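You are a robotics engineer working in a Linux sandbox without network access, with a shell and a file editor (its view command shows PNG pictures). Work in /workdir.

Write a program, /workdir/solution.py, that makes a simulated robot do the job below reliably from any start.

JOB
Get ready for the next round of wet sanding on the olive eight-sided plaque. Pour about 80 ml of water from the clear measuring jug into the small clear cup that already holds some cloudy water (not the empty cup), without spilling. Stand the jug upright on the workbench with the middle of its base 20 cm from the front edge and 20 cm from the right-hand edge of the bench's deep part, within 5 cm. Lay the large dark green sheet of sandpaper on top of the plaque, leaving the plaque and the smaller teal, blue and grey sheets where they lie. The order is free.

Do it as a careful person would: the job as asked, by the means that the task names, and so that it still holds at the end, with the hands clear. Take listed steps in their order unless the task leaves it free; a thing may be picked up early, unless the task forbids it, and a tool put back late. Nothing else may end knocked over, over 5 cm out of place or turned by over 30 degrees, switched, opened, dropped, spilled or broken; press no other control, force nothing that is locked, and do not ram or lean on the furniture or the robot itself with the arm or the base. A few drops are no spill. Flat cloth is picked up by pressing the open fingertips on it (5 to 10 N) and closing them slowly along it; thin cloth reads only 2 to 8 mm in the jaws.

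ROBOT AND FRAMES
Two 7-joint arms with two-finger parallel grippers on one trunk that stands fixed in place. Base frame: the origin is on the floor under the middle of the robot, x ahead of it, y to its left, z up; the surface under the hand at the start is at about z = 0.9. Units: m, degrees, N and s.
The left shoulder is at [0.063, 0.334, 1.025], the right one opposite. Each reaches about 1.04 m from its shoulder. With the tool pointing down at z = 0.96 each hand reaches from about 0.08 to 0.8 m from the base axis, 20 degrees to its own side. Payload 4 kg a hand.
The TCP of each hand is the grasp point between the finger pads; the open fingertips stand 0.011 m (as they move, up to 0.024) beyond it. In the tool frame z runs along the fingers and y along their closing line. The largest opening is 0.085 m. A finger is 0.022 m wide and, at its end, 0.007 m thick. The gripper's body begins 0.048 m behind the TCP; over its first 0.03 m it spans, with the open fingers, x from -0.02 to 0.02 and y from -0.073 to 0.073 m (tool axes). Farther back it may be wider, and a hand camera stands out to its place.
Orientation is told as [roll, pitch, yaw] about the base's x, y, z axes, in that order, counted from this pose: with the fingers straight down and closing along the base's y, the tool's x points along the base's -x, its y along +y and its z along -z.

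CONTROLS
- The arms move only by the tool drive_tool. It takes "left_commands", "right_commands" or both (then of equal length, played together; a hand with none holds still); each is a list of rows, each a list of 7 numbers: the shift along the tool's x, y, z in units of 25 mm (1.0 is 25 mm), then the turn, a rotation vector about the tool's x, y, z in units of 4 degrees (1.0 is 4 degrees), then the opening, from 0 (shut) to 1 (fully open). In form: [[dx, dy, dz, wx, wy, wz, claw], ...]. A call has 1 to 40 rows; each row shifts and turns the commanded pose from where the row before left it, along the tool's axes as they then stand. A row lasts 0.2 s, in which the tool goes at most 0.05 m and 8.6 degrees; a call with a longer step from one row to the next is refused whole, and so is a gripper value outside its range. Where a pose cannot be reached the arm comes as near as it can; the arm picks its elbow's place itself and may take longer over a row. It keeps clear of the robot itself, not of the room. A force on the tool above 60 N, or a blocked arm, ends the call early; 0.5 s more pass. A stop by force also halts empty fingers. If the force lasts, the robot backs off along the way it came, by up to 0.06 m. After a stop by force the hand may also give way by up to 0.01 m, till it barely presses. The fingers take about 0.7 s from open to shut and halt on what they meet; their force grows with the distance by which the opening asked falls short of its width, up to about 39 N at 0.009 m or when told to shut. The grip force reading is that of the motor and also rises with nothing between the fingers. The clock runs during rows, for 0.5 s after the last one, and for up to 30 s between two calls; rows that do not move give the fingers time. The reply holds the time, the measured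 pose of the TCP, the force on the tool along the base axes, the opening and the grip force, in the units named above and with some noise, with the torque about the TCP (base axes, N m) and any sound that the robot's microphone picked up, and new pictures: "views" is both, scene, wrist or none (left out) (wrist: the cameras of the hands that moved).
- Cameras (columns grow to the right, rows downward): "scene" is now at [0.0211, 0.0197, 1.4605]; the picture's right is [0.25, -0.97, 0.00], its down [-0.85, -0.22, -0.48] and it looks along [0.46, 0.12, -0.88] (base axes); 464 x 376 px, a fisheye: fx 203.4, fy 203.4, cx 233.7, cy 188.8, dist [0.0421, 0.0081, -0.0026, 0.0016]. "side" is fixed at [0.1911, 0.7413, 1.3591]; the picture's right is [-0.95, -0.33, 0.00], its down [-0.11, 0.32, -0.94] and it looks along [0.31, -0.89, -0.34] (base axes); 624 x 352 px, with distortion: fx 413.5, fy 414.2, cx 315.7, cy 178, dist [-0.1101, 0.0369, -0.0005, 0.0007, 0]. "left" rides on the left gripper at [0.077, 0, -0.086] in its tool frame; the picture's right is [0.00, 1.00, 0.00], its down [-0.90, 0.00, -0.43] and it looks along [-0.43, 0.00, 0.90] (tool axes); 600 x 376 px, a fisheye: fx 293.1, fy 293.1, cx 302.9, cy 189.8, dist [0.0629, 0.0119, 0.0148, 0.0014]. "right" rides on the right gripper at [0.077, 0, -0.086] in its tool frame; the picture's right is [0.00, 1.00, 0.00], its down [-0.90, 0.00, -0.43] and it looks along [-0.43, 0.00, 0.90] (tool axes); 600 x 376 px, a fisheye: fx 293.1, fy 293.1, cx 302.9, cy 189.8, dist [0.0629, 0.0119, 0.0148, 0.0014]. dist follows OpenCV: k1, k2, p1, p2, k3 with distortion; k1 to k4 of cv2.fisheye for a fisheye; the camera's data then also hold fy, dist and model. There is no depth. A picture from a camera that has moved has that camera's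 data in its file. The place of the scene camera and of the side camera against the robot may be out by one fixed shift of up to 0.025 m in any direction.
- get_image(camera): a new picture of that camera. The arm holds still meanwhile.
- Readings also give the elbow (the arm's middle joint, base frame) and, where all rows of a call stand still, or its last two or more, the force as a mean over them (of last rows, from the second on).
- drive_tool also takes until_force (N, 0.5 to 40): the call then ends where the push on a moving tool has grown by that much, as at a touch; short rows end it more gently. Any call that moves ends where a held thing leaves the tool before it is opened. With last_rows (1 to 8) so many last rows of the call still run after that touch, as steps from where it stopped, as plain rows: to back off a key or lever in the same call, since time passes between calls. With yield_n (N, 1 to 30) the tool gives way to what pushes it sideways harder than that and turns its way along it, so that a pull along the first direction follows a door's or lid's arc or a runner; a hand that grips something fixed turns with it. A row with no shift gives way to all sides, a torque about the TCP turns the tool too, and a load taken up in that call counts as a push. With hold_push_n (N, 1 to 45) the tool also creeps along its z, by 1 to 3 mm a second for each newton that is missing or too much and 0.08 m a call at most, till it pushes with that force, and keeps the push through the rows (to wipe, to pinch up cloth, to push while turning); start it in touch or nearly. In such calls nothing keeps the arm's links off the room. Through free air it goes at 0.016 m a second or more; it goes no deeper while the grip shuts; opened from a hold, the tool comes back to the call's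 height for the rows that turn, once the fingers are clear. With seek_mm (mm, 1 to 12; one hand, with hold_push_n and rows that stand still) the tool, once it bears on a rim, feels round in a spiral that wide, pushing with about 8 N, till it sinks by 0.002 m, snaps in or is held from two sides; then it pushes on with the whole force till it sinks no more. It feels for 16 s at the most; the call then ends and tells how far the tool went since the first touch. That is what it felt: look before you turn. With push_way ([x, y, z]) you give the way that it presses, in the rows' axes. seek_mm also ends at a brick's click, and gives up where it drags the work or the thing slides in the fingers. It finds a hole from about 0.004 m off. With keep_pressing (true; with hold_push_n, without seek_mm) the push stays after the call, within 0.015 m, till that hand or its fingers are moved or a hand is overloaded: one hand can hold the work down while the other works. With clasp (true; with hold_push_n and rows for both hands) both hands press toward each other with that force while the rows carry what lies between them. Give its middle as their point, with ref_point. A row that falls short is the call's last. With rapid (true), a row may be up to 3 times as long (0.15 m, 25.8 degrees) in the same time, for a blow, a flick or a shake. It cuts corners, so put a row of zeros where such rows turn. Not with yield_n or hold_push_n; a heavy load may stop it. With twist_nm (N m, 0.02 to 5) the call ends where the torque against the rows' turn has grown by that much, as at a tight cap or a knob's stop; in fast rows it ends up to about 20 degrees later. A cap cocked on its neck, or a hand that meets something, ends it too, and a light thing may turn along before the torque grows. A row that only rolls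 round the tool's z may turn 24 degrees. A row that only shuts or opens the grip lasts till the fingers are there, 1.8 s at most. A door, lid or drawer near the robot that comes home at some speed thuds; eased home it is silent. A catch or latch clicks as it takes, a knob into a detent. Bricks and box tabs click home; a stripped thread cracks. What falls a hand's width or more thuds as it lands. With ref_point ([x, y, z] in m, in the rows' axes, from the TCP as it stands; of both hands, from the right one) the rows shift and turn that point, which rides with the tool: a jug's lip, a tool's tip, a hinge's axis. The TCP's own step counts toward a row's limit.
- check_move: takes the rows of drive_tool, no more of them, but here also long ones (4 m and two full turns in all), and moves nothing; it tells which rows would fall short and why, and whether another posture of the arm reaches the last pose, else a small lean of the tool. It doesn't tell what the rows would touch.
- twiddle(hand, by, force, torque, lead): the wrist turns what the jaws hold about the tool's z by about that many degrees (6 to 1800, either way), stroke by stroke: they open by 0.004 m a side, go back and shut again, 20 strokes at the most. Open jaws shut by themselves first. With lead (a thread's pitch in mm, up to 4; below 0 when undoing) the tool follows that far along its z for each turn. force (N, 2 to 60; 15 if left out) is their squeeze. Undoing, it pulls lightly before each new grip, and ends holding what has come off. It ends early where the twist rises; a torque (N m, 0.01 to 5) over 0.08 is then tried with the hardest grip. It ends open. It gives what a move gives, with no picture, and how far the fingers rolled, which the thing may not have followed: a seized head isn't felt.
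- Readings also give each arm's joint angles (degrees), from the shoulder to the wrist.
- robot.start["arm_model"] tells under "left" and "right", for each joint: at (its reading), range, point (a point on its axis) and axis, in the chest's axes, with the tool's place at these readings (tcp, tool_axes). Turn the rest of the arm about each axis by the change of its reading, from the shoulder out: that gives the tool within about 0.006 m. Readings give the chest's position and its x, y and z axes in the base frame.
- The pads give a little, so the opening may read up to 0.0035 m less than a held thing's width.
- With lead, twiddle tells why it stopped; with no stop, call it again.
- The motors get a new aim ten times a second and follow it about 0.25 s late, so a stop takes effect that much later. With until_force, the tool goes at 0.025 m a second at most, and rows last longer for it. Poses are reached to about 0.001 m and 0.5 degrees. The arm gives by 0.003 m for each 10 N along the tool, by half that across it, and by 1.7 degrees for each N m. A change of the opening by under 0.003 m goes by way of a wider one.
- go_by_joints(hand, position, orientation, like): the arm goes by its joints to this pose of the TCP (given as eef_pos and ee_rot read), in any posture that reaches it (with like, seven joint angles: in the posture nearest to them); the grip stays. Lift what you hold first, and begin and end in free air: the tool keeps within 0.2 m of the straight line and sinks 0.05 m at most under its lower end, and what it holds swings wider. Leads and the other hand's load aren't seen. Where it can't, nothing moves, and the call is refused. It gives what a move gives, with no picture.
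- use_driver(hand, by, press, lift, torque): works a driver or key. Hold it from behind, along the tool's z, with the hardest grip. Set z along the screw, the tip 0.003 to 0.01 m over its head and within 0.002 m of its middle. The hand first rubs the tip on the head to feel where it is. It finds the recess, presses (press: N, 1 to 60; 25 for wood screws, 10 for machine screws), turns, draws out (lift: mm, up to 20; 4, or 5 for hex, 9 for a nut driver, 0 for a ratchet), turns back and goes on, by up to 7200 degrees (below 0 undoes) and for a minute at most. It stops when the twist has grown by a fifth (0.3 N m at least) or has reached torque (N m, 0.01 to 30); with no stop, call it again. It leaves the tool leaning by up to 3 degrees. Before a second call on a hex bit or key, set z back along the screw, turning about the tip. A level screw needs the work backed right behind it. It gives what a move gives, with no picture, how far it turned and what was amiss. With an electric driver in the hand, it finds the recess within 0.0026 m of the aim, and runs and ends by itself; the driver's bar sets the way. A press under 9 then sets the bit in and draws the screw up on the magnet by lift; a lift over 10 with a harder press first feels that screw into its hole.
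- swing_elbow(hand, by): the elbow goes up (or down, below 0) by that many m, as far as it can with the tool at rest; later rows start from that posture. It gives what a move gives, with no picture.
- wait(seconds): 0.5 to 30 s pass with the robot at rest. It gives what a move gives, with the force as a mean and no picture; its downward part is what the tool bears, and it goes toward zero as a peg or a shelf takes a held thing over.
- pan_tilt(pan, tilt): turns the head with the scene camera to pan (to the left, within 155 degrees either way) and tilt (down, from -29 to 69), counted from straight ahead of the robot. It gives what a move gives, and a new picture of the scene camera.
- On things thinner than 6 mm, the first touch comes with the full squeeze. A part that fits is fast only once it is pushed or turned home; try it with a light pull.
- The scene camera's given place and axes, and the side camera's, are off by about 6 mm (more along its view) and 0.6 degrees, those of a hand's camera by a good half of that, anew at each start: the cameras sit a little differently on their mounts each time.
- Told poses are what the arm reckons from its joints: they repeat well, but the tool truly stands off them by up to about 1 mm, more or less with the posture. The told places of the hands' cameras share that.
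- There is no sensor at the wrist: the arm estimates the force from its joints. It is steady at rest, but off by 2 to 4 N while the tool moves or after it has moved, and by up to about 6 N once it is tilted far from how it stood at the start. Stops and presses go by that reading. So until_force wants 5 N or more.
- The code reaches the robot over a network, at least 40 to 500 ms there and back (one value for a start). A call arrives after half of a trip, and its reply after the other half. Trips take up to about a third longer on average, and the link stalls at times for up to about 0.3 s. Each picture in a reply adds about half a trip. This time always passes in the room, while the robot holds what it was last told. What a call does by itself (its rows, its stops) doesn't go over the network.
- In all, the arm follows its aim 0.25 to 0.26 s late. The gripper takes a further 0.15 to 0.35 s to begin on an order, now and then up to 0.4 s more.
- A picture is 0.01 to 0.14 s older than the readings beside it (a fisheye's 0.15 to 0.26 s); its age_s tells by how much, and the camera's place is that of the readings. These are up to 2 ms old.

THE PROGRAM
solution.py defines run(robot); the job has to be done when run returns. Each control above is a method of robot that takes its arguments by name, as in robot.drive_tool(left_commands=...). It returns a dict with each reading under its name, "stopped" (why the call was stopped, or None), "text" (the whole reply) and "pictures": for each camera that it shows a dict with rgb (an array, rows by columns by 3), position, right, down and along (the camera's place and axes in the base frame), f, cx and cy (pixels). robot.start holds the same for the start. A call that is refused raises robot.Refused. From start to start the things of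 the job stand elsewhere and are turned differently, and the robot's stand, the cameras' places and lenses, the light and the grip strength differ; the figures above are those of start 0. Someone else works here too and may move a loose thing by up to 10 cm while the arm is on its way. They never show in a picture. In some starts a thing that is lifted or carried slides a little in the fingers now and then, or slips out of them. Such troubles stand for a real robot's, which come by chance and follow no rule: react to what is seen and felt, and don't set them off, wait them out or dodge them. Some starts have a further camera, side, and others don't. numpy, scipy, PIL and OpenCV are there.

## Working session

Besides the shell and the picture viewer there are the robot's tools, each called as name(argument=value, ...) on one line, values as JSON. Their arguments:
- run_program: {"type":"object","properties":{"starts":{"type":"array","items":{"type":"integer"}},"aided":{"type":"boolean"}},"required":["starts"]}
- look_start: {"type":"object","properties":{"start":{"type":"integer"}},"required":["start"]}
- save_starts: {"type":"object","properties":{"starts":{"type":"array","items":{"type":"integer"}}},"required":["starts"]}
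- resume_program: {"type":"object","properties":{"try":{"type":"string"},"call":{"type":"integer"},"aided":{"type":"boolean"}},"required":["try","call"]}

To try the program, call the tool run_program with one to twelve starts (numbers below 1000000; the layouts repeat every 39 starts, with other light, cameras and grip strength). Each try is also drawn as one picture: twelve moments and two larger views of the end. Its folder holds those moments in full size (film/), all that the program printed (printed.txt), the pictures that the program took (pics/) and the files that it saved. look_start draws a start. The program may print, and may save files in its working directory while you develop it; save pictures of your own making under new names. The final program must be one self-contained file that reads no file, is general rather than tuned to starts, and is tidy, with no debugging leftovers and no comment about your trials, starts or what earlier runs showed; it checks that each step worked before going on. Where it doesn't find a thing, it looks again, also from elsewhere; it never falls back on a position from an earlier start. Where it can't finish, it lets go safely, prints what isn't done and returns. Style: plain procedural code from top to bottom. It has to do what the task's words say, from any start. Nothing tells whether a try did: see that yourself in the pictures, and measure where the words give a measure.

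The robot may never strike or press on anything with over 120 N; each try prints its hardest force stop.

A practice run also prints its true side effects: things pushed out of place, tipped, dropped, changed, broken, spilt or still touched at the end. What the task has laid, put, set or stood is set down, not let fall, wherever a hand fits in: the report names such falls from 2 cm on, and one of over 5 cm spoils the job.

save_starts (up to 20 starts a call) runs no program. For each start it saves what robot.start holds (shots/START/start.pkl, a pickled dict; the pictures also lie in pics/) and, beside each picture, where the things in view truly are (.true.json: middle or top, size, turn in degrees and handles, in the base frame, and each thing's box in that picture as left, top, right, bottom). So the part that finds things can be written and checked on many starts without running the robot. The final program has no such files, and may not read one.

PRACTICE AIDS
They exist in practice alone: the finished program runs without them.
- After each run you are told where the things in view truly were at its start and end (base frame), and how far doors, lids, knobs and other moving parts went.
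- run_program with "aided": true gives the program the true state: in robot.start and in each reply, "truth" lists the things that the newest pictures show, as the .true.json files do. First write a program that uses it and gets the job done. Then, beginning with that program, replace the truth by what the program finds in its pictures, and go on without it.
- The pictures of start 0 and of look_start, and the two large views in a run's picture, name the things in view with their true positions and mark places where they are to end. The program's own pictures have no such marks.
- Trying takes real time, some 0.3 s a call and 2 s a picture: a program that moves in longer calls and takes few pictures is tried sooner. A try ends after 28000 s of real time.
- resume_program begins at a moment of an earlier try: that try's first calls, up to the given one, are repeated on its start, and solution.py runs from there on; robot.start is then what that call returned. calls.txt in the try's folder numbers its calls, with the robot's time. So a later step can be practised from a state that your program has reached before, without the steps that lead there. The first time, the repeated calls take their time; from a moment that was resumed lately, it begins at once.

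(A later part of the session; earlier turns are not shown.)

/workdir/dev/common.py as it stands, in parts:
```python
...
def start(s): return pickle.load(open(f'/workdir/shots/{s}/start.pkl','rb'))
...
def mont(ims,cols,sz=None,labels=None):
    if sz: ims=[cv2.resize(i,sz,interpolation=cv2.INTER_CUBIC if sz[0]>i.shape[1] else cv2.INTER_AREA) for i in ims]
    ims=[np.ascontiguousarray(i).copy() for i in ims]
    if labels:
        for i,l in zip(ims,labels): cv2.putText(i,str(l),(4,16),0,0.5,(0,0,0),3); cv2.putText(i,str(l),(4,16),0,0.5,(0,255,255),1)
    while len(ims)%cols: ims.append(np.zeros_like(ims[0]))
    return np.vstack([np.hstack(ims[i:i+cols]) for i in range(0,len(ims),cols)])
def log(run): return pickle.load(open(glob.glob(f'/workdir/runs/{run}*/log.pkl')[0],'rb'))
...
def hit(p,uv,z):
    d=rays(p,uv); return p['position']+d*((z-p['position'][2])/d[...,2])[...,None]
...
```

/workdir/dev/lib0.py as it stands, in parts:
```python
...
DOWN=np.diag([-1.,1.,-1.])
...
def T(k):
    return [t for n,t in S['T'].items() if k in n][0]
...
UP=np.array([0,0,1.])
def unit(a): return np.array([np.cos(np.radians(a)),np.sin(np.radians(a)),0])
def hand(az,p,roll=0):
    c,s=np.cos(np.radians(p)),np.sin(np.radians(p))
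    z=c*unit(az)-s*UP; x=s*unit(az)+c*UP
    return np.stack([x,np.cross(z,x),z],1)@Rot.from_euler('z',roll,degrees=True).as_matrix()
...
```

run_program(starts=[0], aided=true)

```text
start 0: the program ran to its end; ended at 139 s after 86 calls; force stops 0; side effects: none; picture: runs/005_start0/film.png
truly, at the start (base frame, m): measuring jug middle [0.357, -0.041, 0.962], turned -82.0 degrees; clear plastic water cup middle [0.754, -0.068, 0.936], turned -131.0 degrees; workbench top [0.59, 0.462, 0.9], turned -90.0 degrees; dark green eight-hundred-grit sandpaper middle [0.719, -0.347, 0.902], its own corners [[0.703, -0.264, 0.905], [0.641, -0.375, 0.904], [0.735, -0.424, 0.9], [0.801, -0.313, 0.9]], 100% lying open; green resin and wood plaque middle [0.665, 0.14, 0.907], turned 35.0 degrees
truly, at the end (base frame, m): measuring jug middle [0.435, -0.003, 0.962], turned -103.0 degrees; clear plastic water cup middle [0.754, -0.068, 0.936], turned -131.0 degrees; workbench top [0.59, 0.462, 0.9], turned -90.0 degrees; dark green eight-hundred-grit sandpaper middle [0.719, -0.347, 0.902], its own corners [[0.703, -0.264, 0.905], [0.641, -0.375, 0.904], [0.735, -0.424, 0.9], [0.801, -0.313, 0.9]], 100% lying open; green resin and wood plaque middle [0.665, 0.14, 0.907], turned 35.0 degrees; narrow twelve-hundred-grit sandpaper strip middle [0.863, -0.004, 0.903], its own corners [[0.813, -0.001, 0.902], [0.831, -0.028, 0.901], [0.902, -0.004, 0.902], [0.906, 0.015, 0.903]], 100% lying open; grey four-hundred-grit sandpaper middle [0.867, 0.007, 0.9], its own corners [[0.826, 0.062, 0.9], [0.825, -0.032, 0.9], [0.901, -0.054, 0.9], [0.916, 0.048, 0.9]], 100% lying open; dark blue thousand-grit sandpaper middle [0.879, 0.032, 0.902],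 its own corners [[0.845, 0.06, 0.902], [0.809, 0.001, 0.902], [0.909, -0.005, 0.902], [0.946, 0.066, 0.904]], 100% lying open; black fifteen-hundred-grit sandpaper middle [0.875, 0.023, 0.901], its own corners [[0.819, 0.061, 0.901], [0.814, -0.007, 0.901], [0.936, -0.029, 0.901], [0.93, 0.069, 0.901]], 100% lying open; olive sandpaper scrap middle [0.715, -0.233, 0.901], its own corners [[0.705, -0.207, 0.902], [0.722, -0.262, 0.901], [0.733, -0.248, 0.901], [0.733, -0.248, 0.901]], 100% lying open; dark slate three-twenty-grit sandpaper middle [0.684, -0.251, 0.901], its own corners [[0.638, -0.217, 0.902], [0.659, -0.303, 0.9], [0.731, -0.28, 0.901], [0.708, -0.203, 0.902]], 100% lying open; worn teal two-forty-grit sandpaper middle [0.711, -0.249, 0.9], its own corners [[0.658, -0.217, 0.9], [0.692, -0.302, 0.9], [0.759, -0.281, 0.9], [0.729, -0.197, 0.9]], 100% lying open; curled shiny blue two-thousand-grit sandpaper middle [0.879, -0.193, 0.903], its own corners [[0.806, -0.215, 0.903], [0.86, -0.275, 0.9], [0.86, -0.275, 0.9], [0.907, -0.12, 0.905]], 100% lying open
yaw': -145.0, 'tilt': 42, 'foot_top_z': [0.907, 1.099], 'handles': [[0.627, -0.156, 1.053]]} []
44 [-0.28, -0.25, -2.87] t=102.6 p=[0.6295, -0.1561, 1.0635] rot=[0.1, 36.1, -144.9] F=[-0.3, -0.4, -2.6] tq=[-0.18, 0.24, -0.18] w=0.0215 g=39.7 {'centre': [0.665, -0.13, 1.004], 'yaw': -144.0, 'tilt': 44, 'foot_top_z': [0.908, 1.101], 'handles': [[0.629, -0.156, 1.056]]} []
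46 [0.59, 0.57, -3.04] t=106.6 p=[0.6309, -0.1539, 1.0657] rot=[-0.1, 34.1, -145.1] F=[0.6, 0.4, -2.7] tq=[-0.21, 0.28, -0.3] w=0.0215 g=38.9 {'centre': [0.665, -0.129, 1.005], 'yaw': -144.0, 'tilt': 46, 'foot_top_z': [0.908, 1.102], 'handles': [[0.63, -0.154, 1.058]]} []
48 [1.02, -0.53, -3.76] t=110.4 p=[0.6331, -0.1518, 1.0684] rot=[0.2, 31.8, -144.9] F=[1.3, -0.2, -4.6] tq=[-0.05, 0.22, -0.15] w=0.0215 g=39.1 {'centre': [0.665, -0.129, 1.006], 'yaw': -145.0, 'tilt': 48, 'foot_top_z': [0.909, 1.103], 'handles': [[0.632, -0.152, 1.061]]} []
50 [-0.5, 0.07, -3.04] t=114.0 p=[0.6357, -0.1511, 1.072] rot=[-0.3, 30.1, -145.0] F=[-0.4, 0.3, -2.9] tq=[-0.06, 0.07, -0.18] w=0.0215 g=38.6 {'centre': [0.666, -0.128, 1.008], 'yaw': -144.0, 'tilt': 50, 'foot_top_z': [0.911, 1.106], 'handles': [[0.635, -0.151, 1.065]]} []
52 [-0.63, 0.02, -3.2] t=117.8 p=[0.6377, -0.1498, 1.0739] rot=[-0.1, 27.9, -144.9] F=[-0.2, -0.2, -2.8] tq=[-0.04, 0.05, -0.12] w=0.0215 g=38.4 {'centre': [0.666, -0.129, 1.009], 'yaw': -144.0, 'tilt': 52, 'foot_top_z': [0.912, 1.106], 'handles': [[0.637, -0.15, 1.067]]} []
([-25.0, 60.0, -105.0, 78.0, -105.8, -83.7, 154.8], [0.3819, -0.4951, 1.2401])
{'centre': [0.652, -0.139, 1.003], 'yaw': -145.0, 'tilt': 0, 'foot_top_z': [0.939, 1.066], 'handles': [[0.597, -0.178, 1.009]]} {'name': 'clear plastic water cup', 'centre': [0.754, -0.068, 0.936], 'size': [0.078, 0.078, 0.071], 'yaw': -131.0, 'tilt': 0, 'foot_top_z': [0.9, 0.971]}
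STOP stopped in row 16 (right hand): the force on the tool changed by as much as was asked; the commanded pose now lies on the row's line, as far along as the tool got
short right [ 0.41857857 -0.07412901  0.965     ] 0.0089 0.5
t=133.3 p=[0.4186, -0.0741, 0.9739] rot=[0.5, 80.5, -102.6] F=[1.4, 1.2, 2.5] tq=[-0.78, 0.01, -0.35] w=0.0215 g=38.6
STOP stopped in row 4 (right hand): the arm was blocked (upper arm on something outside); the commanded pose is now the measured one
short right [ 0.4075019  -0.12210737  0.98368241] 0.0239 1.7
{'centre': [0.435, -0.003, 0.962], 'yaw': -103.0, 'tilt': 0, 'foot_top_z': [0.9, 1.025], 'handles': [[0.42, -0.07, 0.969]]}
```

```bash
cd /workdir; grep -v -e '^left' -e '^chest' -e '^head' runs/005*/printed.txt | cut -c1-330 | head -42
```

```text
short left [0.42, 0.42, 1.2] 0.1472 154.1
([-46.6, 39.6, -120.7, 79.2, 38.1, 117.4, 175.5], [0.231, 0.5321, 1.3519])
([26.5, -5.4, 1.9, 88.8, -2.5, 71.8, 5.6], [0.0269, -0.352, 1.4439])
([34.2, -6.8, -10.1, 108.3, -1.7, 52.9, 1.3], [0.021, -0.363, 1.442])
t=23.3 p=[0.4012, -0.02, 1.0196] rot=[-1.6, 0.0, -81.7] F=[-1.2, -0.6, 3.3] tq=[-0.05, 0.88, 0.02] w=0.0051 g=37.6
{'centre': [0.357, -0.04, 0.963], 'yaw': -83.0, 'tilt': 1, 'foot_top_z': [0.9, 1.027], 'handles': [[0.366, -0.108, 0.969]]}
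short right [ 0.40307958 -0.02038635  1.048     ] 0.0018 1.9
t=25.7 p=[0.4046, -0.0203, 1.0469] rot=[1.9, 0.2, -82.0] F=[0.9, 0.9, -7.1] tq=[0.03, -0.18, -0.01] w=0.0051 g=36.5
{'centre': [0.365, -0.04, 0.987], 'yaw': -83.0, 'tilt': 6, 'foot_top_z': [0.919, 1.054], 'handles': [[0.373, -0.107, 0.992]]}
time_s: 29.4
right_eef_pos: [0.4046, -0.0203, 1.0469]
right_ee_rot: [1.9, 0.2, -82.0]
right_force: [0.5, 0.9, -6.3]
right_mean force: [0.6, 0.86, -6.81]
right_wrist_torque: [0.03, -0.22, -0.03]
right_width: 0.0051
right_grip_force: 37.0
right_joint angles: [36.9, 20.7, -8.0, 81.0, 3.9, 76.9, 52.8]
right_elbow: [0.1809, -0.245, 1.4192]
{'centre': [0.365, -0.04, 0.987], 'yaw': -83.0, 'tilt': 6, 'foot_top_z': [0.919, 1.054], 'handles': [[0.373, -0.107, 0.992]]}
{'centre': [0.432, -0.003, 0.988], 'yaw': -103.0, 'tilt': 4, 'foot_top_z': [0.923, 1.054], 'handles': [[0.416, -0.069, 0.995]]}
STOP stopped in row 12 (right hand): the force on the tool changed by as much as was asked; the commanded pose now lies on the row's line, as far along as the tool got
short right [0.47744016 0.00191628 1.008     ] 0.0154 0.4
t=35.7 p=[0.4771, 0.0016, 1.0234] rot=[-0.4, -0.1, -102.0] F=[1.2, -0.1, -4.9] tq=[0.16, 0.12, 0.05] w=0.0051 g=37.3
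{'centre': [0.435, -0.003, 0.962], 'yaw': -103.0, 'tilt': 0, 'foot_top_z': [0.9, 1.025], 'handles': [[0.42, -0.07, 0.969]]}
([-40.7, 44.3, -31.2, 135.0, -81.9, 59.3, 172.2], [0.2768, -0.5251, 1.3282])
t=48.8 p=[0.4184, -0.0741, 0.9741] rot=[-1.4, 79.7, -104.4] F=[-0.8, 0.8, 5.7] tq=[-0.6, -0.26, -0.57] w=0.0215 g=39.0
{'centre': [0.435, -0.003, 0.962], 'yaw': -103.0, 'tilt': 0, 'foot_top_z': [0.9, 1.025], 'handles': [[0.42, -0.07, 0.969]]}
[0.16, 1.43, 4.56] [-0.63, -0.34, -0.36]
t=56.2 p=[0.4185, -0.0737, 1.0147] rot=[0.7, 80.1, -102.4] F=[0.8, 1.2, 0.0] tq=[-0.95, -0.02, -0.35] w=0.0215 g=39.2
{'centre': [0.435, -0.003, 1.003], 'yaw': -103.0, 'tilt': 0, 'foot_top_z': [0.94, 1.067], 'handles': [[0.42, -0.069, 1.009]]}
[0.86, 0.62, 0.12] [-0.96, -0.06, -0.46]
{'centre': [0.435, -0.003, 1.003], 'yaw': -103.0, 'tilt': 0, 'foot_top_z': [0.94, 1.066], 'handles': [[0.42, -0.069, 1.009]]}
([-37.7, 73.9, -79.2, 96.8, -13.3, 5.8, 89.7], [0.3719, 0.5849, 1.1479])
[ 0.754 -0.068  0.9  ]
([-49.3, 98.1, -105.7, 135.4, -29.8, -56.8, 117.0], [0.322, -0.6549, 0.9719])
{'centre': [0.652, -0.139, 1.003], 'yaw': -145.0, 'tilt': 0, 'foot_top_z': [0.94, 1.066], 'handles': [[0.597, -0.178, 1.009]]}
36 [0.56, 0.65, -3.58] t=87.4 p=[0.624, -0.1601, 1.0511] rot=[-0.3, 43.9, -145.4] F=[1.1, 0.9, -3.7] tq=[-0.22, 0.47, -0.2] w=0.0215 g=38.3 {'centre': [0.666, -0.13, 0.999], 'yaw': -145.0, 'tilt': 36, 'foot_top_z': [0.904, 1.093], 'handles': [[0.624, -0.159, 1.044]]} []
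38 [0.13, 0.1, -4.83] t=91.1 p=[0.6237, -0.1592, 1.0544] rot=[0.1, 42.1, -145.1] F=[-0.3, 0.1, -4.6] tq=[-0.14, 0.2, -0.2] w=0.0215 g=39.0 {'centre': [0.665, -0.13, 1.0], 'yaw': -145.0, 'tilt': 38, 'foot_top_z': [0.905, 1.095], 'handles': [[0.624, -0.158, 1.047]]} []
40 [0.94, -0.02, -3.54] t=95.1 p=[0.6257, -0.1578, 1.0573] rot=[0.0, 39.8, -144.7] F=[1.2, -0.1, -3.2] tq=[-0.19, 0.44, -0.15] w=0.0215 g=38.4 {'centre': [0.664, -0.13, 1.001], 'yaw': -144.0, 'tilt': 40, 'foot_top_z': [0.905, 1.097], 'handles': [[0.626, -0.157, 1.05]]} []
42 [-0.56, 0.44, -2.54] t=98.8 p=[0.6271, -0.1565, 1.0602] rot=[0.1, 38.1, -145.2] F=[-0.6, 0.2, -2.5] tq=[-0.15, 0.28, -0.19] w=0.0215 g=39.1 {'centre': [0.665, -0.13, 1.003], 'yaw': -145.0, 'tilt': 42, 'foot_top_z': [0.907, 1.099], 'handles': [[0.627, -0.156, 1.053]]} []
44 [-0.28, -0.25, -2.87] t=102.6 p=[0.6295, -0.1561, 1.0635] rot=[0.1, 36.1, -144.9] F=[-0.3, -0.4, -2.6] tq=[-0.18, 0.24, -0.18] w=0.0215 g=39.7 {'centre': [0.665, -0.13, 1.004], 'yaw': -144.0, 'tilt': 44, 'foot_top_z': [0.908, 1.101], 'handles': [[0.629, -0.156, 1.056]]} []
```

```bash
cd /workdir; cat > /tmp/t.py <<'E'
import sys; sys.path.insert(0,'/workdir/dev')
from common import *
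L=log('005')
P=[(t+k[0],p['rgb'][:,:,::-1]) for t,r in L for k,p in r['pictures'].items() if t in('jug','held','p0','p42','p44','p46','p48','p52','pend','after','pre')]
cv2.imwrite('/tmp/a.png',mont([p[1] for p in P],3,(600,376),[p[0] for p in P]))
im=cv2.imread(glob.glob('runs/005*/film.png')[0]); cv2.imwrite('/tmp/b.png',im[:600])
p=start(0)['pictures']['right']; print(hit(p,[[32,246],[281,37],[285,259]],0.9), hit(p,[[175,136],[163,22]],0))
E
python3 /tmp/t.py
```

```text
[[ 0.59291837 -0.76082478  0.9       ]
 [ 0.23814923 -0.18866608  0.9       ]
 [ 0.58669507 -0.19142019  0.9       ]] [[ 0.6006185  -0.77192912  0.        ]
 [ 0.07540673 -0.7705868   0.        ]]
```

View /tmp/a.png

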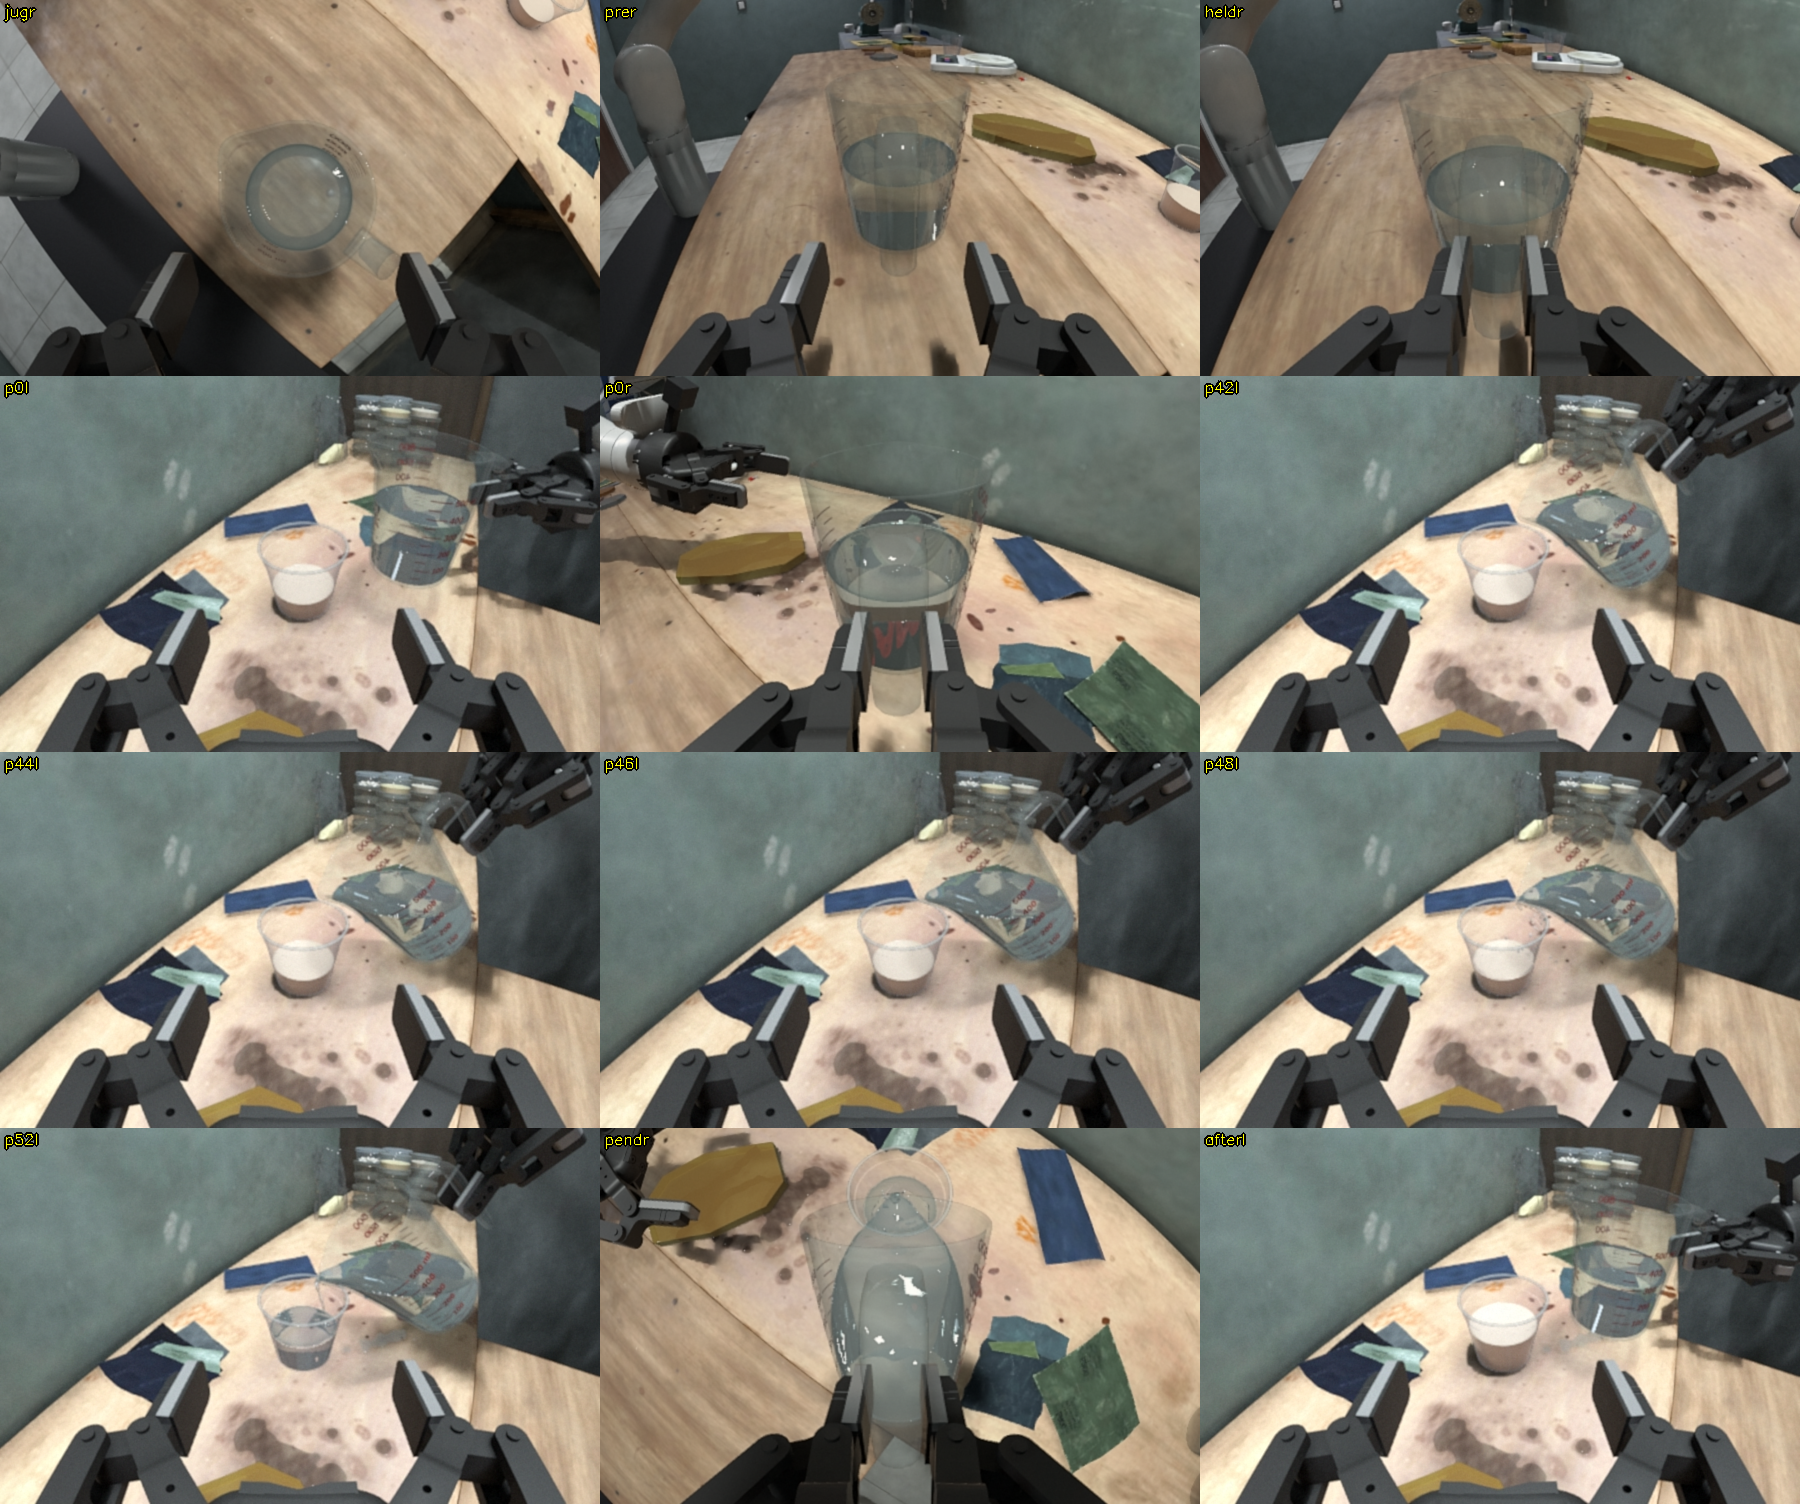

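View /tmp/b.png

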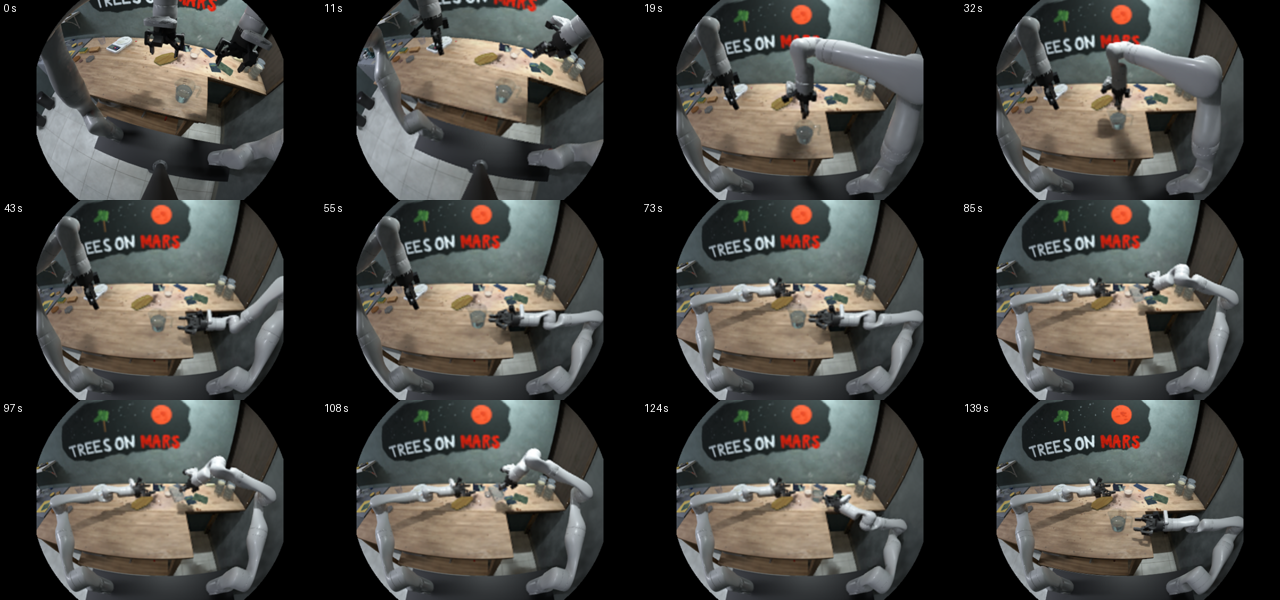

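```bash
cd /workdir; cat > /tmp/t.py <<'E'
import sys; sys.path.insert(0,'/workdir/dev')
from common import *
L=log('005')
P=[(t+k[0],p['rgb'][60:260,240:500,::-1]) for t,r in L for k,p in r['pictures'].items() if t in('p48','p50','p52','after')]
cv2.imwrite('/tmp/a.png',mont([p[1] for p in P],2,(780,600),[p[0] for p in P]))
E
python3 /tmp/t.py
```

```text
(no output)
```

View /tmp/a.png

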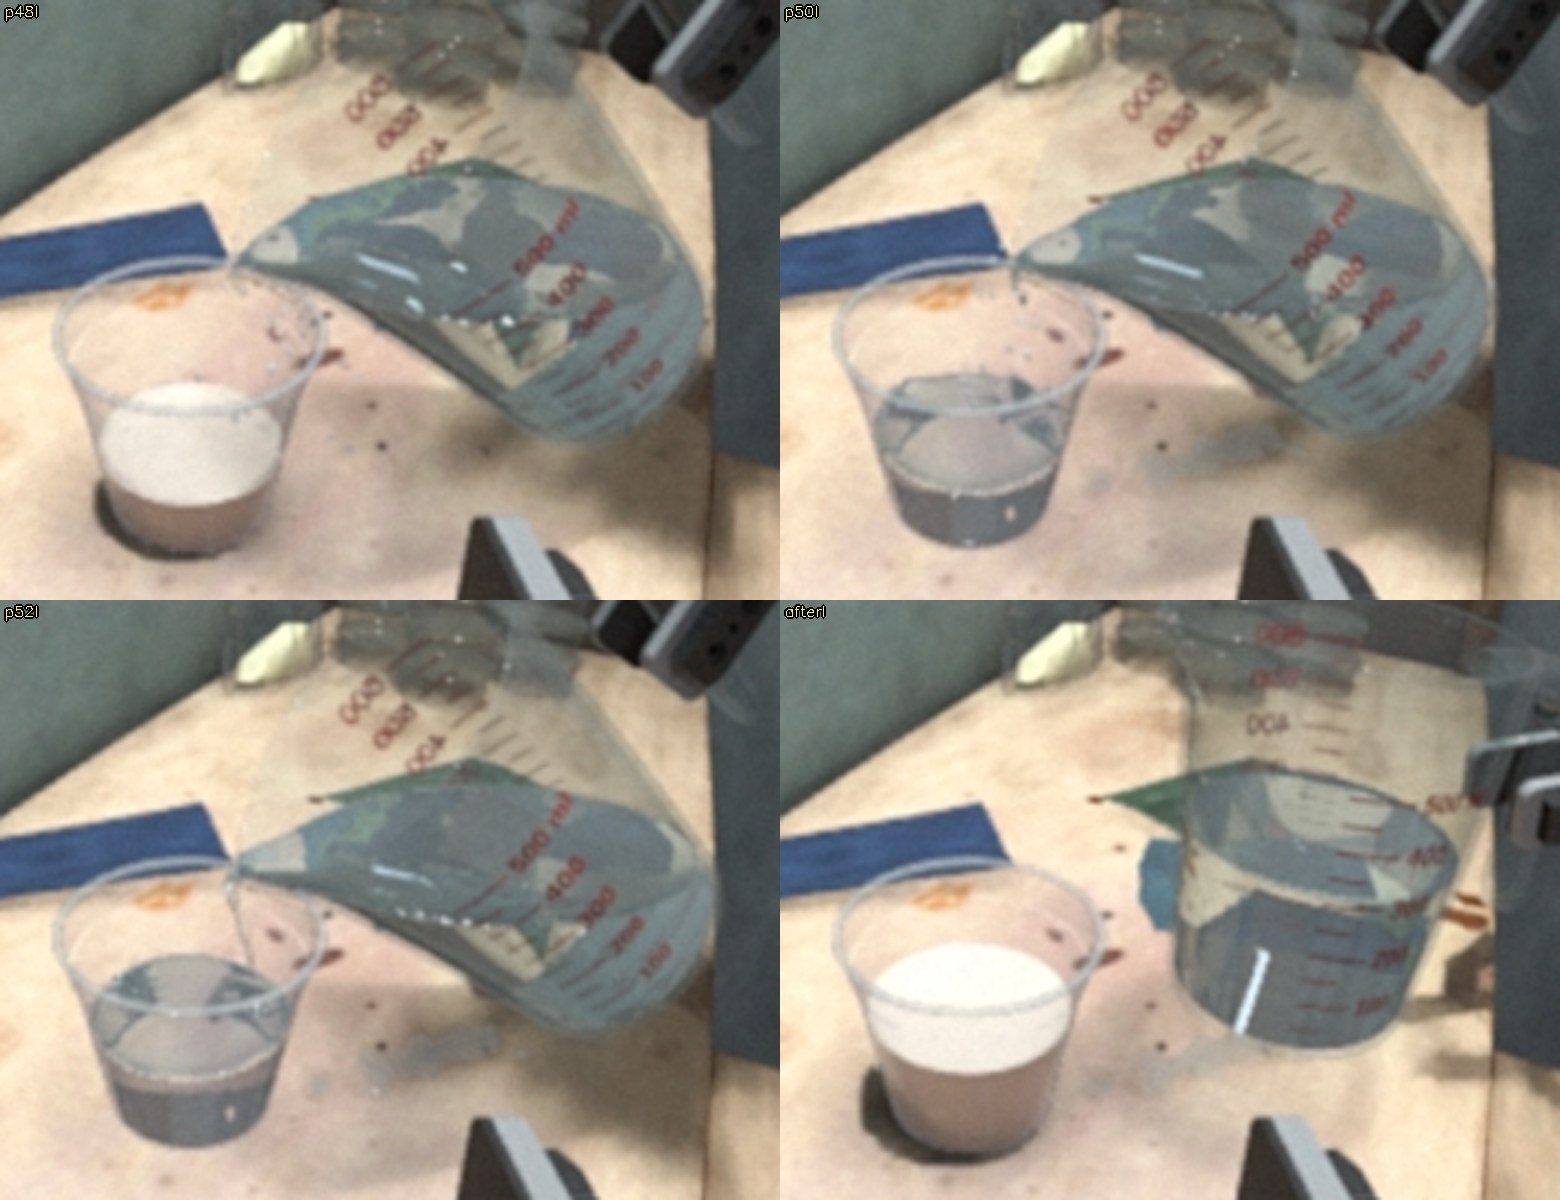

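```bash
cd /workdir; cat > dev/kin.py <<'E'
import sys; sys.path.insert(0,'/workdir/dev')
from common import *
from lib0 import hand,ori,unit,UP,view2,view,rz
AM=start(0)['arm_model']
def rod(a,t):
    K=np.array([[0,-a[2],a[1]],[a[2],0,-a[0]],[-a[1],a[0],0]]); return np.eye(3)+np.sin(t)*K+(1-np.cos(t))*K@K
def fk(h,q):
    m=AM[h]; R=np.eye(3); t=np.array([0,0,1.025]); P=[];A=[]
    for a,p,d in zip(m['axis'],m['point'],np.radians(np.array(q)-m['at'])):
        a=np.array(a)/np.linalg.norm(a); p=np.array(p)
        P.append(R@p+t); A.append(R@a)
        Q=rod(a,d); t=t+R@(p-Q@p); R=R@Q
    return R@m['tcp']+t,R@np.array(m['tool_axes']).T,np.array(P),np.array(A)
def track(h,q,way,step=0.01):
    q=np.array(q,float); lim=np.array(AM[h]['range']); tr=[]
    p,R,_,_=fk(h,q); R=Rot.from_matrix(R).as_matrix()
    for g,G in way:
        g=np.array(g); rv=Rot.from_matrix(R.T@G).as_rotvec(); n=int(max(np.linalg.norm(g-p)/step,np.linalg.norm(rv)/0.03))+1
        for i in range(1,n+1):
            pt=p+(g-p)*i/n; Rt=R@Rot.from_rotvec(rv*i/n).as_matrix()
            for it in range(12):
                x,X,P,A=fk(h,q); e=np.r_[pt-x,0.3*Rot.from_matrix(Rt@X.T).as_rotvec()]
                if np.linalg.norm(e)<2e-4: break
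                J=np.vstack([np.cross(A,x-P).T,0.3*A.T])
                for _ in range(2):
                    dq=J.T@np.linalg.solve(J@J.T+1e-4*np.eye(6),e)
                    bad=((q<=lim[:,0])&(dq<0))|((q>=lim[:,1])&(dq>0))
                    if not bad.any(): break
                    J[:,bad]=0
                dq=np.degrees(dq); dq*=min(1,5/abs(dq).max())
                q=np.clip(q+dq,lim[:,0],lim[:,1])
            tr.append((q.copy(),P[3],P[5],np.linalg.norm(e)))
        p,R=g,G
    return q,tr
E
cat > /tmp/t.py <<'E'
import sys; sys.path.insert(0,'/workdir/dev')
from kin import *
from lib0 import DOWN
np.set_printoptions(precision=2,suppress=True,linewidth=150)
for run in ('005','004'):
  L=log(run); prev=None
  for t,r in L:
    q=np.array(r['right_joint angles'])
    if prev is not None and abs(q-prev).max()>8:
        R=Rot.from_euler('xyz',r['right_ee_rot'],degrees=True).as_matrix()@DOWN
        q2,tr=track('right',prev,[(r['right_eef_pos'],R)])
        print(t.ljust(10),q.round(0),(q2-q).round(0))
    prev=q
E
python3 /tmp/t.py
```

```text
R          [26. -6.  2. 89. -2. 72.  6.] [-3.  0. -2. -0. -0. -0.  0.]
jug        [ 34.  -7. -10. 108.  -2.  53.   1.] [ 0. -0.  0.  0.  0. -0. -0.]
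rim        [37. 23. -8. 83.  3. 74. 53.] [-2.  0. -3. -0.  1. -0. -1.]
rimmoved   [37. 32. -3. 63.  2. 86. 38.] [ 0. -0.  0.  0. -0. -0.  0.]
set        [37. 32. -4. 54.  2. 94. 38.] [ 0. -0.  1. -0. -0. -0.  0.]
pre        [-41.  44. -31. 135. -82.  59. 172.] [14. -4. 20.  1. -2. 14.  2.]
held       [-55.  92. -90. 134. -75. -12. 166.] [-0.  0. -0.  0.  1. -0. -0.]
lifted     [-55.  80. -88. 134. -57.  -2. 140.] [  1.   7.  -6.   0. -25.  -9.  26.]
p0         [ -49.   98. -106.  136.  -29.  -57.  117.] [ 0.  1. -1.  0. -1. -1.  1.]
p36        [ -38.   65. -109.  102.  -92.  -66.  141.] [-0. -0.  0.  0. -0.  0. -0.]
after      [ -49.   97. -104.  136.  -28.  -57.  115.] [ 0.  0. -0.  0. -0. -0.  0.]
post       [-60.  83. -83. 135.   1.   4.  89.] [  0.  -4.   3.   0. -49.   2.  49.]
jug0_64.5  [ 41.  11.  -8.  84.   2.  85. 131.] [ 1.  0.  1.  0. -0. -0.  0.]
jug0_90    [ 29.  33.  -6.  56. -12. 111. 143.] [ 0. -0.  1.  0. -0.  0.  0.]
jug0_90    [ 29.  34.  -5.  64. -12. 103. 146.] [-1.  0. -2.  0.  1. -0. -1.]
jug60_64.5 [ -4.  22. -68.  84.  21.  87. 176.] [-0.  0. -1.  0.  0.  0. -0.]
jug98_45   [ -14.   71. -138.   97.   59.  112.  176.] [ 1.  0. -1.  0.  0.  1. -1.]
jug98_25   [ -21.   91. -156.  109.   63.  112.  175.] [ 0.  0. -1. -0.  0.  1. -0.]
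jug60_25   [ -36.   66. -150.  133.   63.   86.  123.] [ 6.  3. -3.  0.  1.  7. -4.]
jug60_64   [  -7.   44. -111.   80.   44.  112.  149.] [ 3.  4. -5.  0.  4.  4. -5.]
cup0_64.5  [ 20.  48. -39.  17.  32. 118. 165.] [ 0. -0.  3.  1. -3. -0.  0.]
cup0_64.5  [ 25.  51.  -1.  11.   1. 117. 170.] [ -2.   1. -23.   1.  20.  -0.  -3.]
cup30_40   [  0.  43. -39.  61.  28.  59. 175.] [-0.  0. -0. -0.  0.  0. -0.]
cup30_25   [-13.  38. -48.  88.  44.  29. 159.] [  5.  -3.  10.   0. -13.  -3.  10.]
cup30_64   [  7.  60. -86.  25.  74. 103. 175.] [ 0.  0. -2.  0.  2.  0. -0.]
sheet0_64.5 [-15.  57. -83.  28.  67. 115. 164.] [ 0.  1. -3.  0.  2.  1. -0.]
sheet0_40  [-42.  59. -93.  87.  77.  78. 132.] [-0. -2.  2.  0. -2. -2.  1.]
sheet-28_70 [ -3.  68. -74.   2.  71. 115. 152.] [-0.  0. -2.  0.  2. -0. -0.]
touch      [-18.  69. -76.  39.  66.  98. 131.] [-0.  1. -2. -0.  2.  1. -0.]
lift       [ -2.  64. -69.   2.  68. 115. 150.] [-0. -0. -3.  1.  2. -0. -1.]
laid       [ 28.  70. -89.   1.  89. 109. 167.] [ -1.  -0.  19.   1. -19.  -0.  -0.]
```

```bash
cd /workdir; cat >> dev/kin.py <<'E'
from scipy.optimize import least_squares
SH={'left':np.array([0.06,0.33,1.025]),'right':np.array([0.06,-0.33,1.025])}
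def ik(h,p,R,seed,swivel=0):
    w=p-0.31*R[:,2]-SH[h]; w/=np.linalg.norm(w); side=np.cross(w,UP); side/=np.linalg.norm(side); up=np.cross(side,w)
    n=np.cos(np.radians(swivel))*side-np.sin(np.radians(swivel))*up
    def res(q):
        x,X,P,A=fk(h,q); return np.r_[x-p,0.3*Rot.from_matrix(R@X.T).as_rotvec(),0.3*(P[3]-SH[h])@n]
    lim=np.array(AM[h]['range'])
    r=least_squares(res,seed,bounds=(lim[:,0],lim[:,1]),x_scale=50); return r.x,np.linalg.norm(r.fun)
E
cat > /tmp/t.py <<'E'
import sys; sys.path.insert(0,'/workdir/dev')
from kin import *
np.set_printoptions(precision=2,suppress=True,linewidth=170)
def sim(goal,c,A0,P,dA,seed,sw,pre=20,verbose=False):
    goal=np.array([*goal,0.9]); c=np.array([*c,0.9])
    R=hand(A0,P); g=goal-0.087*unit(A0)+0.075*UP; lip=R.T@(0.147*unit(A0)+0.05*UP)
    az=np.degrees(np.arctan2(c[1]+0.33,c[0]-0.06))+dA
    def at(t,h,b): Q=hand(az,P+t); return c-b*unit(az)+h*UP-Q@lip,Q
    p0=g-0.05*R[:,2]
    q,e=ik('right',p0+0.12*UP,R,seed,sw)
    if e>0.003: return None
    q1,t1=track('right',q,[(p0,R),(g,R),(g+0.04*UP,R),at(pre,0.15,0.05),at(42,0.11,0)],0.02)
    q2,t2=track('right',q1,[at(57,0.10,0)])
    t=t1+t2; Q=np.array([x[0] for x in t]); lim=np.array(AM['right']['range'])
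    E=np.array([x[1] for x in t]); W=np.array([x[2] for x in t])
    if verbose: print(Q[::4].round(0))
    return np.array([np.minimum(Q-lim[:,0],lim[:,1]-Q).min(),abs(Q[:,5]).min(),abs(np.diff(Q,axis=0)).max(),E[:,1].min()-goal[1]+0.78,E[:,2].min(),max(x[3] for x in t)*1000])
if __name__=='__main__':
  C=[((0.43,0.012),(0.602,-0.14)),((0.43,0.012),(0.65,0.0)),((0.43,-0.04),(0.686,-0.17)),((0.43,0.012),(0.754,-0.068)),((0.48,0.06),(0.804,0.039)),((0.43,0.012),(0.859,-0.111)),((0.48,-0.04),(0.906,-0.183)),((0.48,0.06),(0.902,-0.081))]
  for seed in ([0,30,0,100,80,-80,0],[0,30,0,100,-70,80,130]):
   for sw in (-25,0,25):
    for A0 in (95,):
     for dA in (0,15,30):
      for Pn in (15,35):
        o=[]
        for g,c in C:
            d=np.hypot(c[0]-0.06,c[1]+0.33); o.append(sim(g,c,A0,np.interp(d,[0.65,0.88],[Pn,4]),dA*np.interp(d,[0.6,0.88],[1.5,0.5]),seed,sw))
        if any(x is None for x in o): continue
        o=np.array(o); print(seed[5],sw,A0,dA,Pn,'lim',o[:,0].round(0),'j6',o[:,1].round(0),'wall %.2f ez %.2f err %.1f'%(o[:,3].min(),o[:,4].min(),o[:,5].max()))
E
cp /tmp/t.py dev/simpour.py; time python3 dev/simpour.py
```

```text
-80 0 95 0 15 lim [ 0.  6.  4. 11. 21. 17. 14. 22.] j6 [48.  1.  0.  1.  1.  1.  2.  2.] wall 0.35 ez 1.28 err 5.5
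-80 0 95 0 35 lim [ 0.  0.  0.  7. 24. 20. 15. 22.] j6 [31. 21. 27.  9.  0.  0.  2.  2.] wall 0.35 ez 1.29 err 6.6
-80 0 95 15 15 lim [ 6. 10.  9. 19. 22. 20. 14. 17.] j6 [46. 35. 39. 28. 17. 18. 14.  9.] wall 0.35 ez 1.28 err 0.2
-80 0 95 15 35 lim [ 0.  4.  1. 15. 19. 19. 15. 16.] j6 [49. 40. 44. 30. 19. 20. 15.  9.] wall 0.35 ez 1.29 err 0.2
-80 0 95 30 15 lim [18. 21. 20. 23. 23. 20. 14. 22.] j6 [71. 62. 67. 53. 38. 39. 34. 30.] wall 0.35 ez 1.28 err 0.2
-80 0 95 30 35 lim [ 2. 10.  7. 21. 26. 23. 15. 22.] j6 [67. 63. 68. 54. 39. 40. 34. 30.] wall 0.35 ez 1.29 err 0.2
-80 25 95 0 15 lim [ 0.  8.  5. 12. 22. 18. 23. 25.] j6 [47.  1.  7.  1.  1.  1.  2.  2.] wall 0.22 ez 1.25 err 5.5
-80 25 95 0 35 lim [16.  0.  0.  2. 25. 21. 25. 25.] j6 [42. 21. 29.  7.  0.  0.  2.  2.] wall 0.22 ez 1.25 err 6.0
-80 25 95 15 15 lim [ 0.  0.  0.  4. 28. 24. 29. 30.] j6 [45. 28. 34. 16.  1.  1.  2.  0.] wall 0.22 ez 1.25 err 0.2
-80 25 95 15 35 lim [ 0.  0.  0.  0. 30. 27. 30. 30.] j6 [44. 35. 41. 22.  0.  1.  1.  1.] wall 0.22 ez 1.25 err 0.2
-80 25 95 30 15 lim [ 3.  3.  3.  8. 17. 17. 20. 22.] j6 [55. 51. 56. 40. 23. 23. 17.  8.] wall 0.22 ez 1.25 err 0.2
-80 25 95 30 35 lim [ 0.  0.  0.  0. 15. 14. 20. 22.] j6 [44. 45. 50. 41. 23. 24. 18.  8.] wall 0.22 ez 1.25 err 0.2
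80 0 95 0 15 lim [0. 0. 0. 0. 2. 3. 3. 2.] j6 [49.  1.  0.  1.  1.  1.  2.  2.] wall 0.35 ez 1.28 err 7.6
80 0 95 0 35 lim [16. 22. 21. 20.  3.  4.  3.  2.] j6 [31. 21. 27.  8.  1.  0.  2.  2.] wall 0.35 ez 1.29 err 0.2
80 0 95 15 15 lim [12. 18. 17. 16. 20. 13. 15. 18.] j6 [46. 35. 39. 28. 17. 18. 13.  9.] wall 0.35 ez 1.28 err 0.2
80 0 95 15 35 lim [26. 21. 20. 26. 23. 16. 16. 18.] j6 [49. 40. 44. 30. 19. 20. 15.  9.] wall 0.35 ez 1.29 err 0.2
80 0 95 30 15 lim [19. 18. 19. 16. 20. 13. 15. 18.] j6 [71. 62. 67. 53. 38. 39. 34. 30.] wall 0.35 ez 1.28 err 0.2
80 0 95 30 35 lim [25. 17. 17. 21. 23. 16. 16. 18.] j6 [67. 63. 68. 54. 38. 40. 34. 30.] wall 0.35 ez 1.29 err 0.2
80 25 95 0 15 lim [0. 2. 5. 0. 0. 0. 0. 0.] j6 [47.  1.  7.  1.  1.  1.  2.  2.] wall 0.22 ez 1.25 err 6.0
80 25 95 0 35 lim [16. 21. 17. 21.  0.  0.  0.  0.] j6 [42. 21. 29.  7.  0.  0.  2.  2.] wall 0.22 ez 1.25 err 1.1
80 25 95 15 15 lim [13. 19. 18. 21.  0.  0.  0.  0.] j6 [45. 28. 34. 16.  1.  1.  1.  0.] wall 0.22 ez 1.25 err 0.2
80 25 95 15 35 lim [24. 21. 19. 29.  0.  0.  0.  0.] j6 [44. 35. 41. 22.  0.  1.  1.  1.] wall 0.22 ez 1.25 err 0.2
80 25 95 30 15 lim [31. 30. 33. 26. 26. 22. 30. 24.] j6 [55. 51. 56. 40. 23. 23. 17.  7.] wall 0.22 ez 1.25 err 0.2
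80 25 95 30 35 lim [24. 17. 17. 23. 30. 27. 30. 25.] j6 [44. 45. 50. 41. 23. 23. 17.  8.] wall 0.22 ez 1.25 err 0.2
real	0m17.046s
user	0m17.073s
sys	0m0.078s
```

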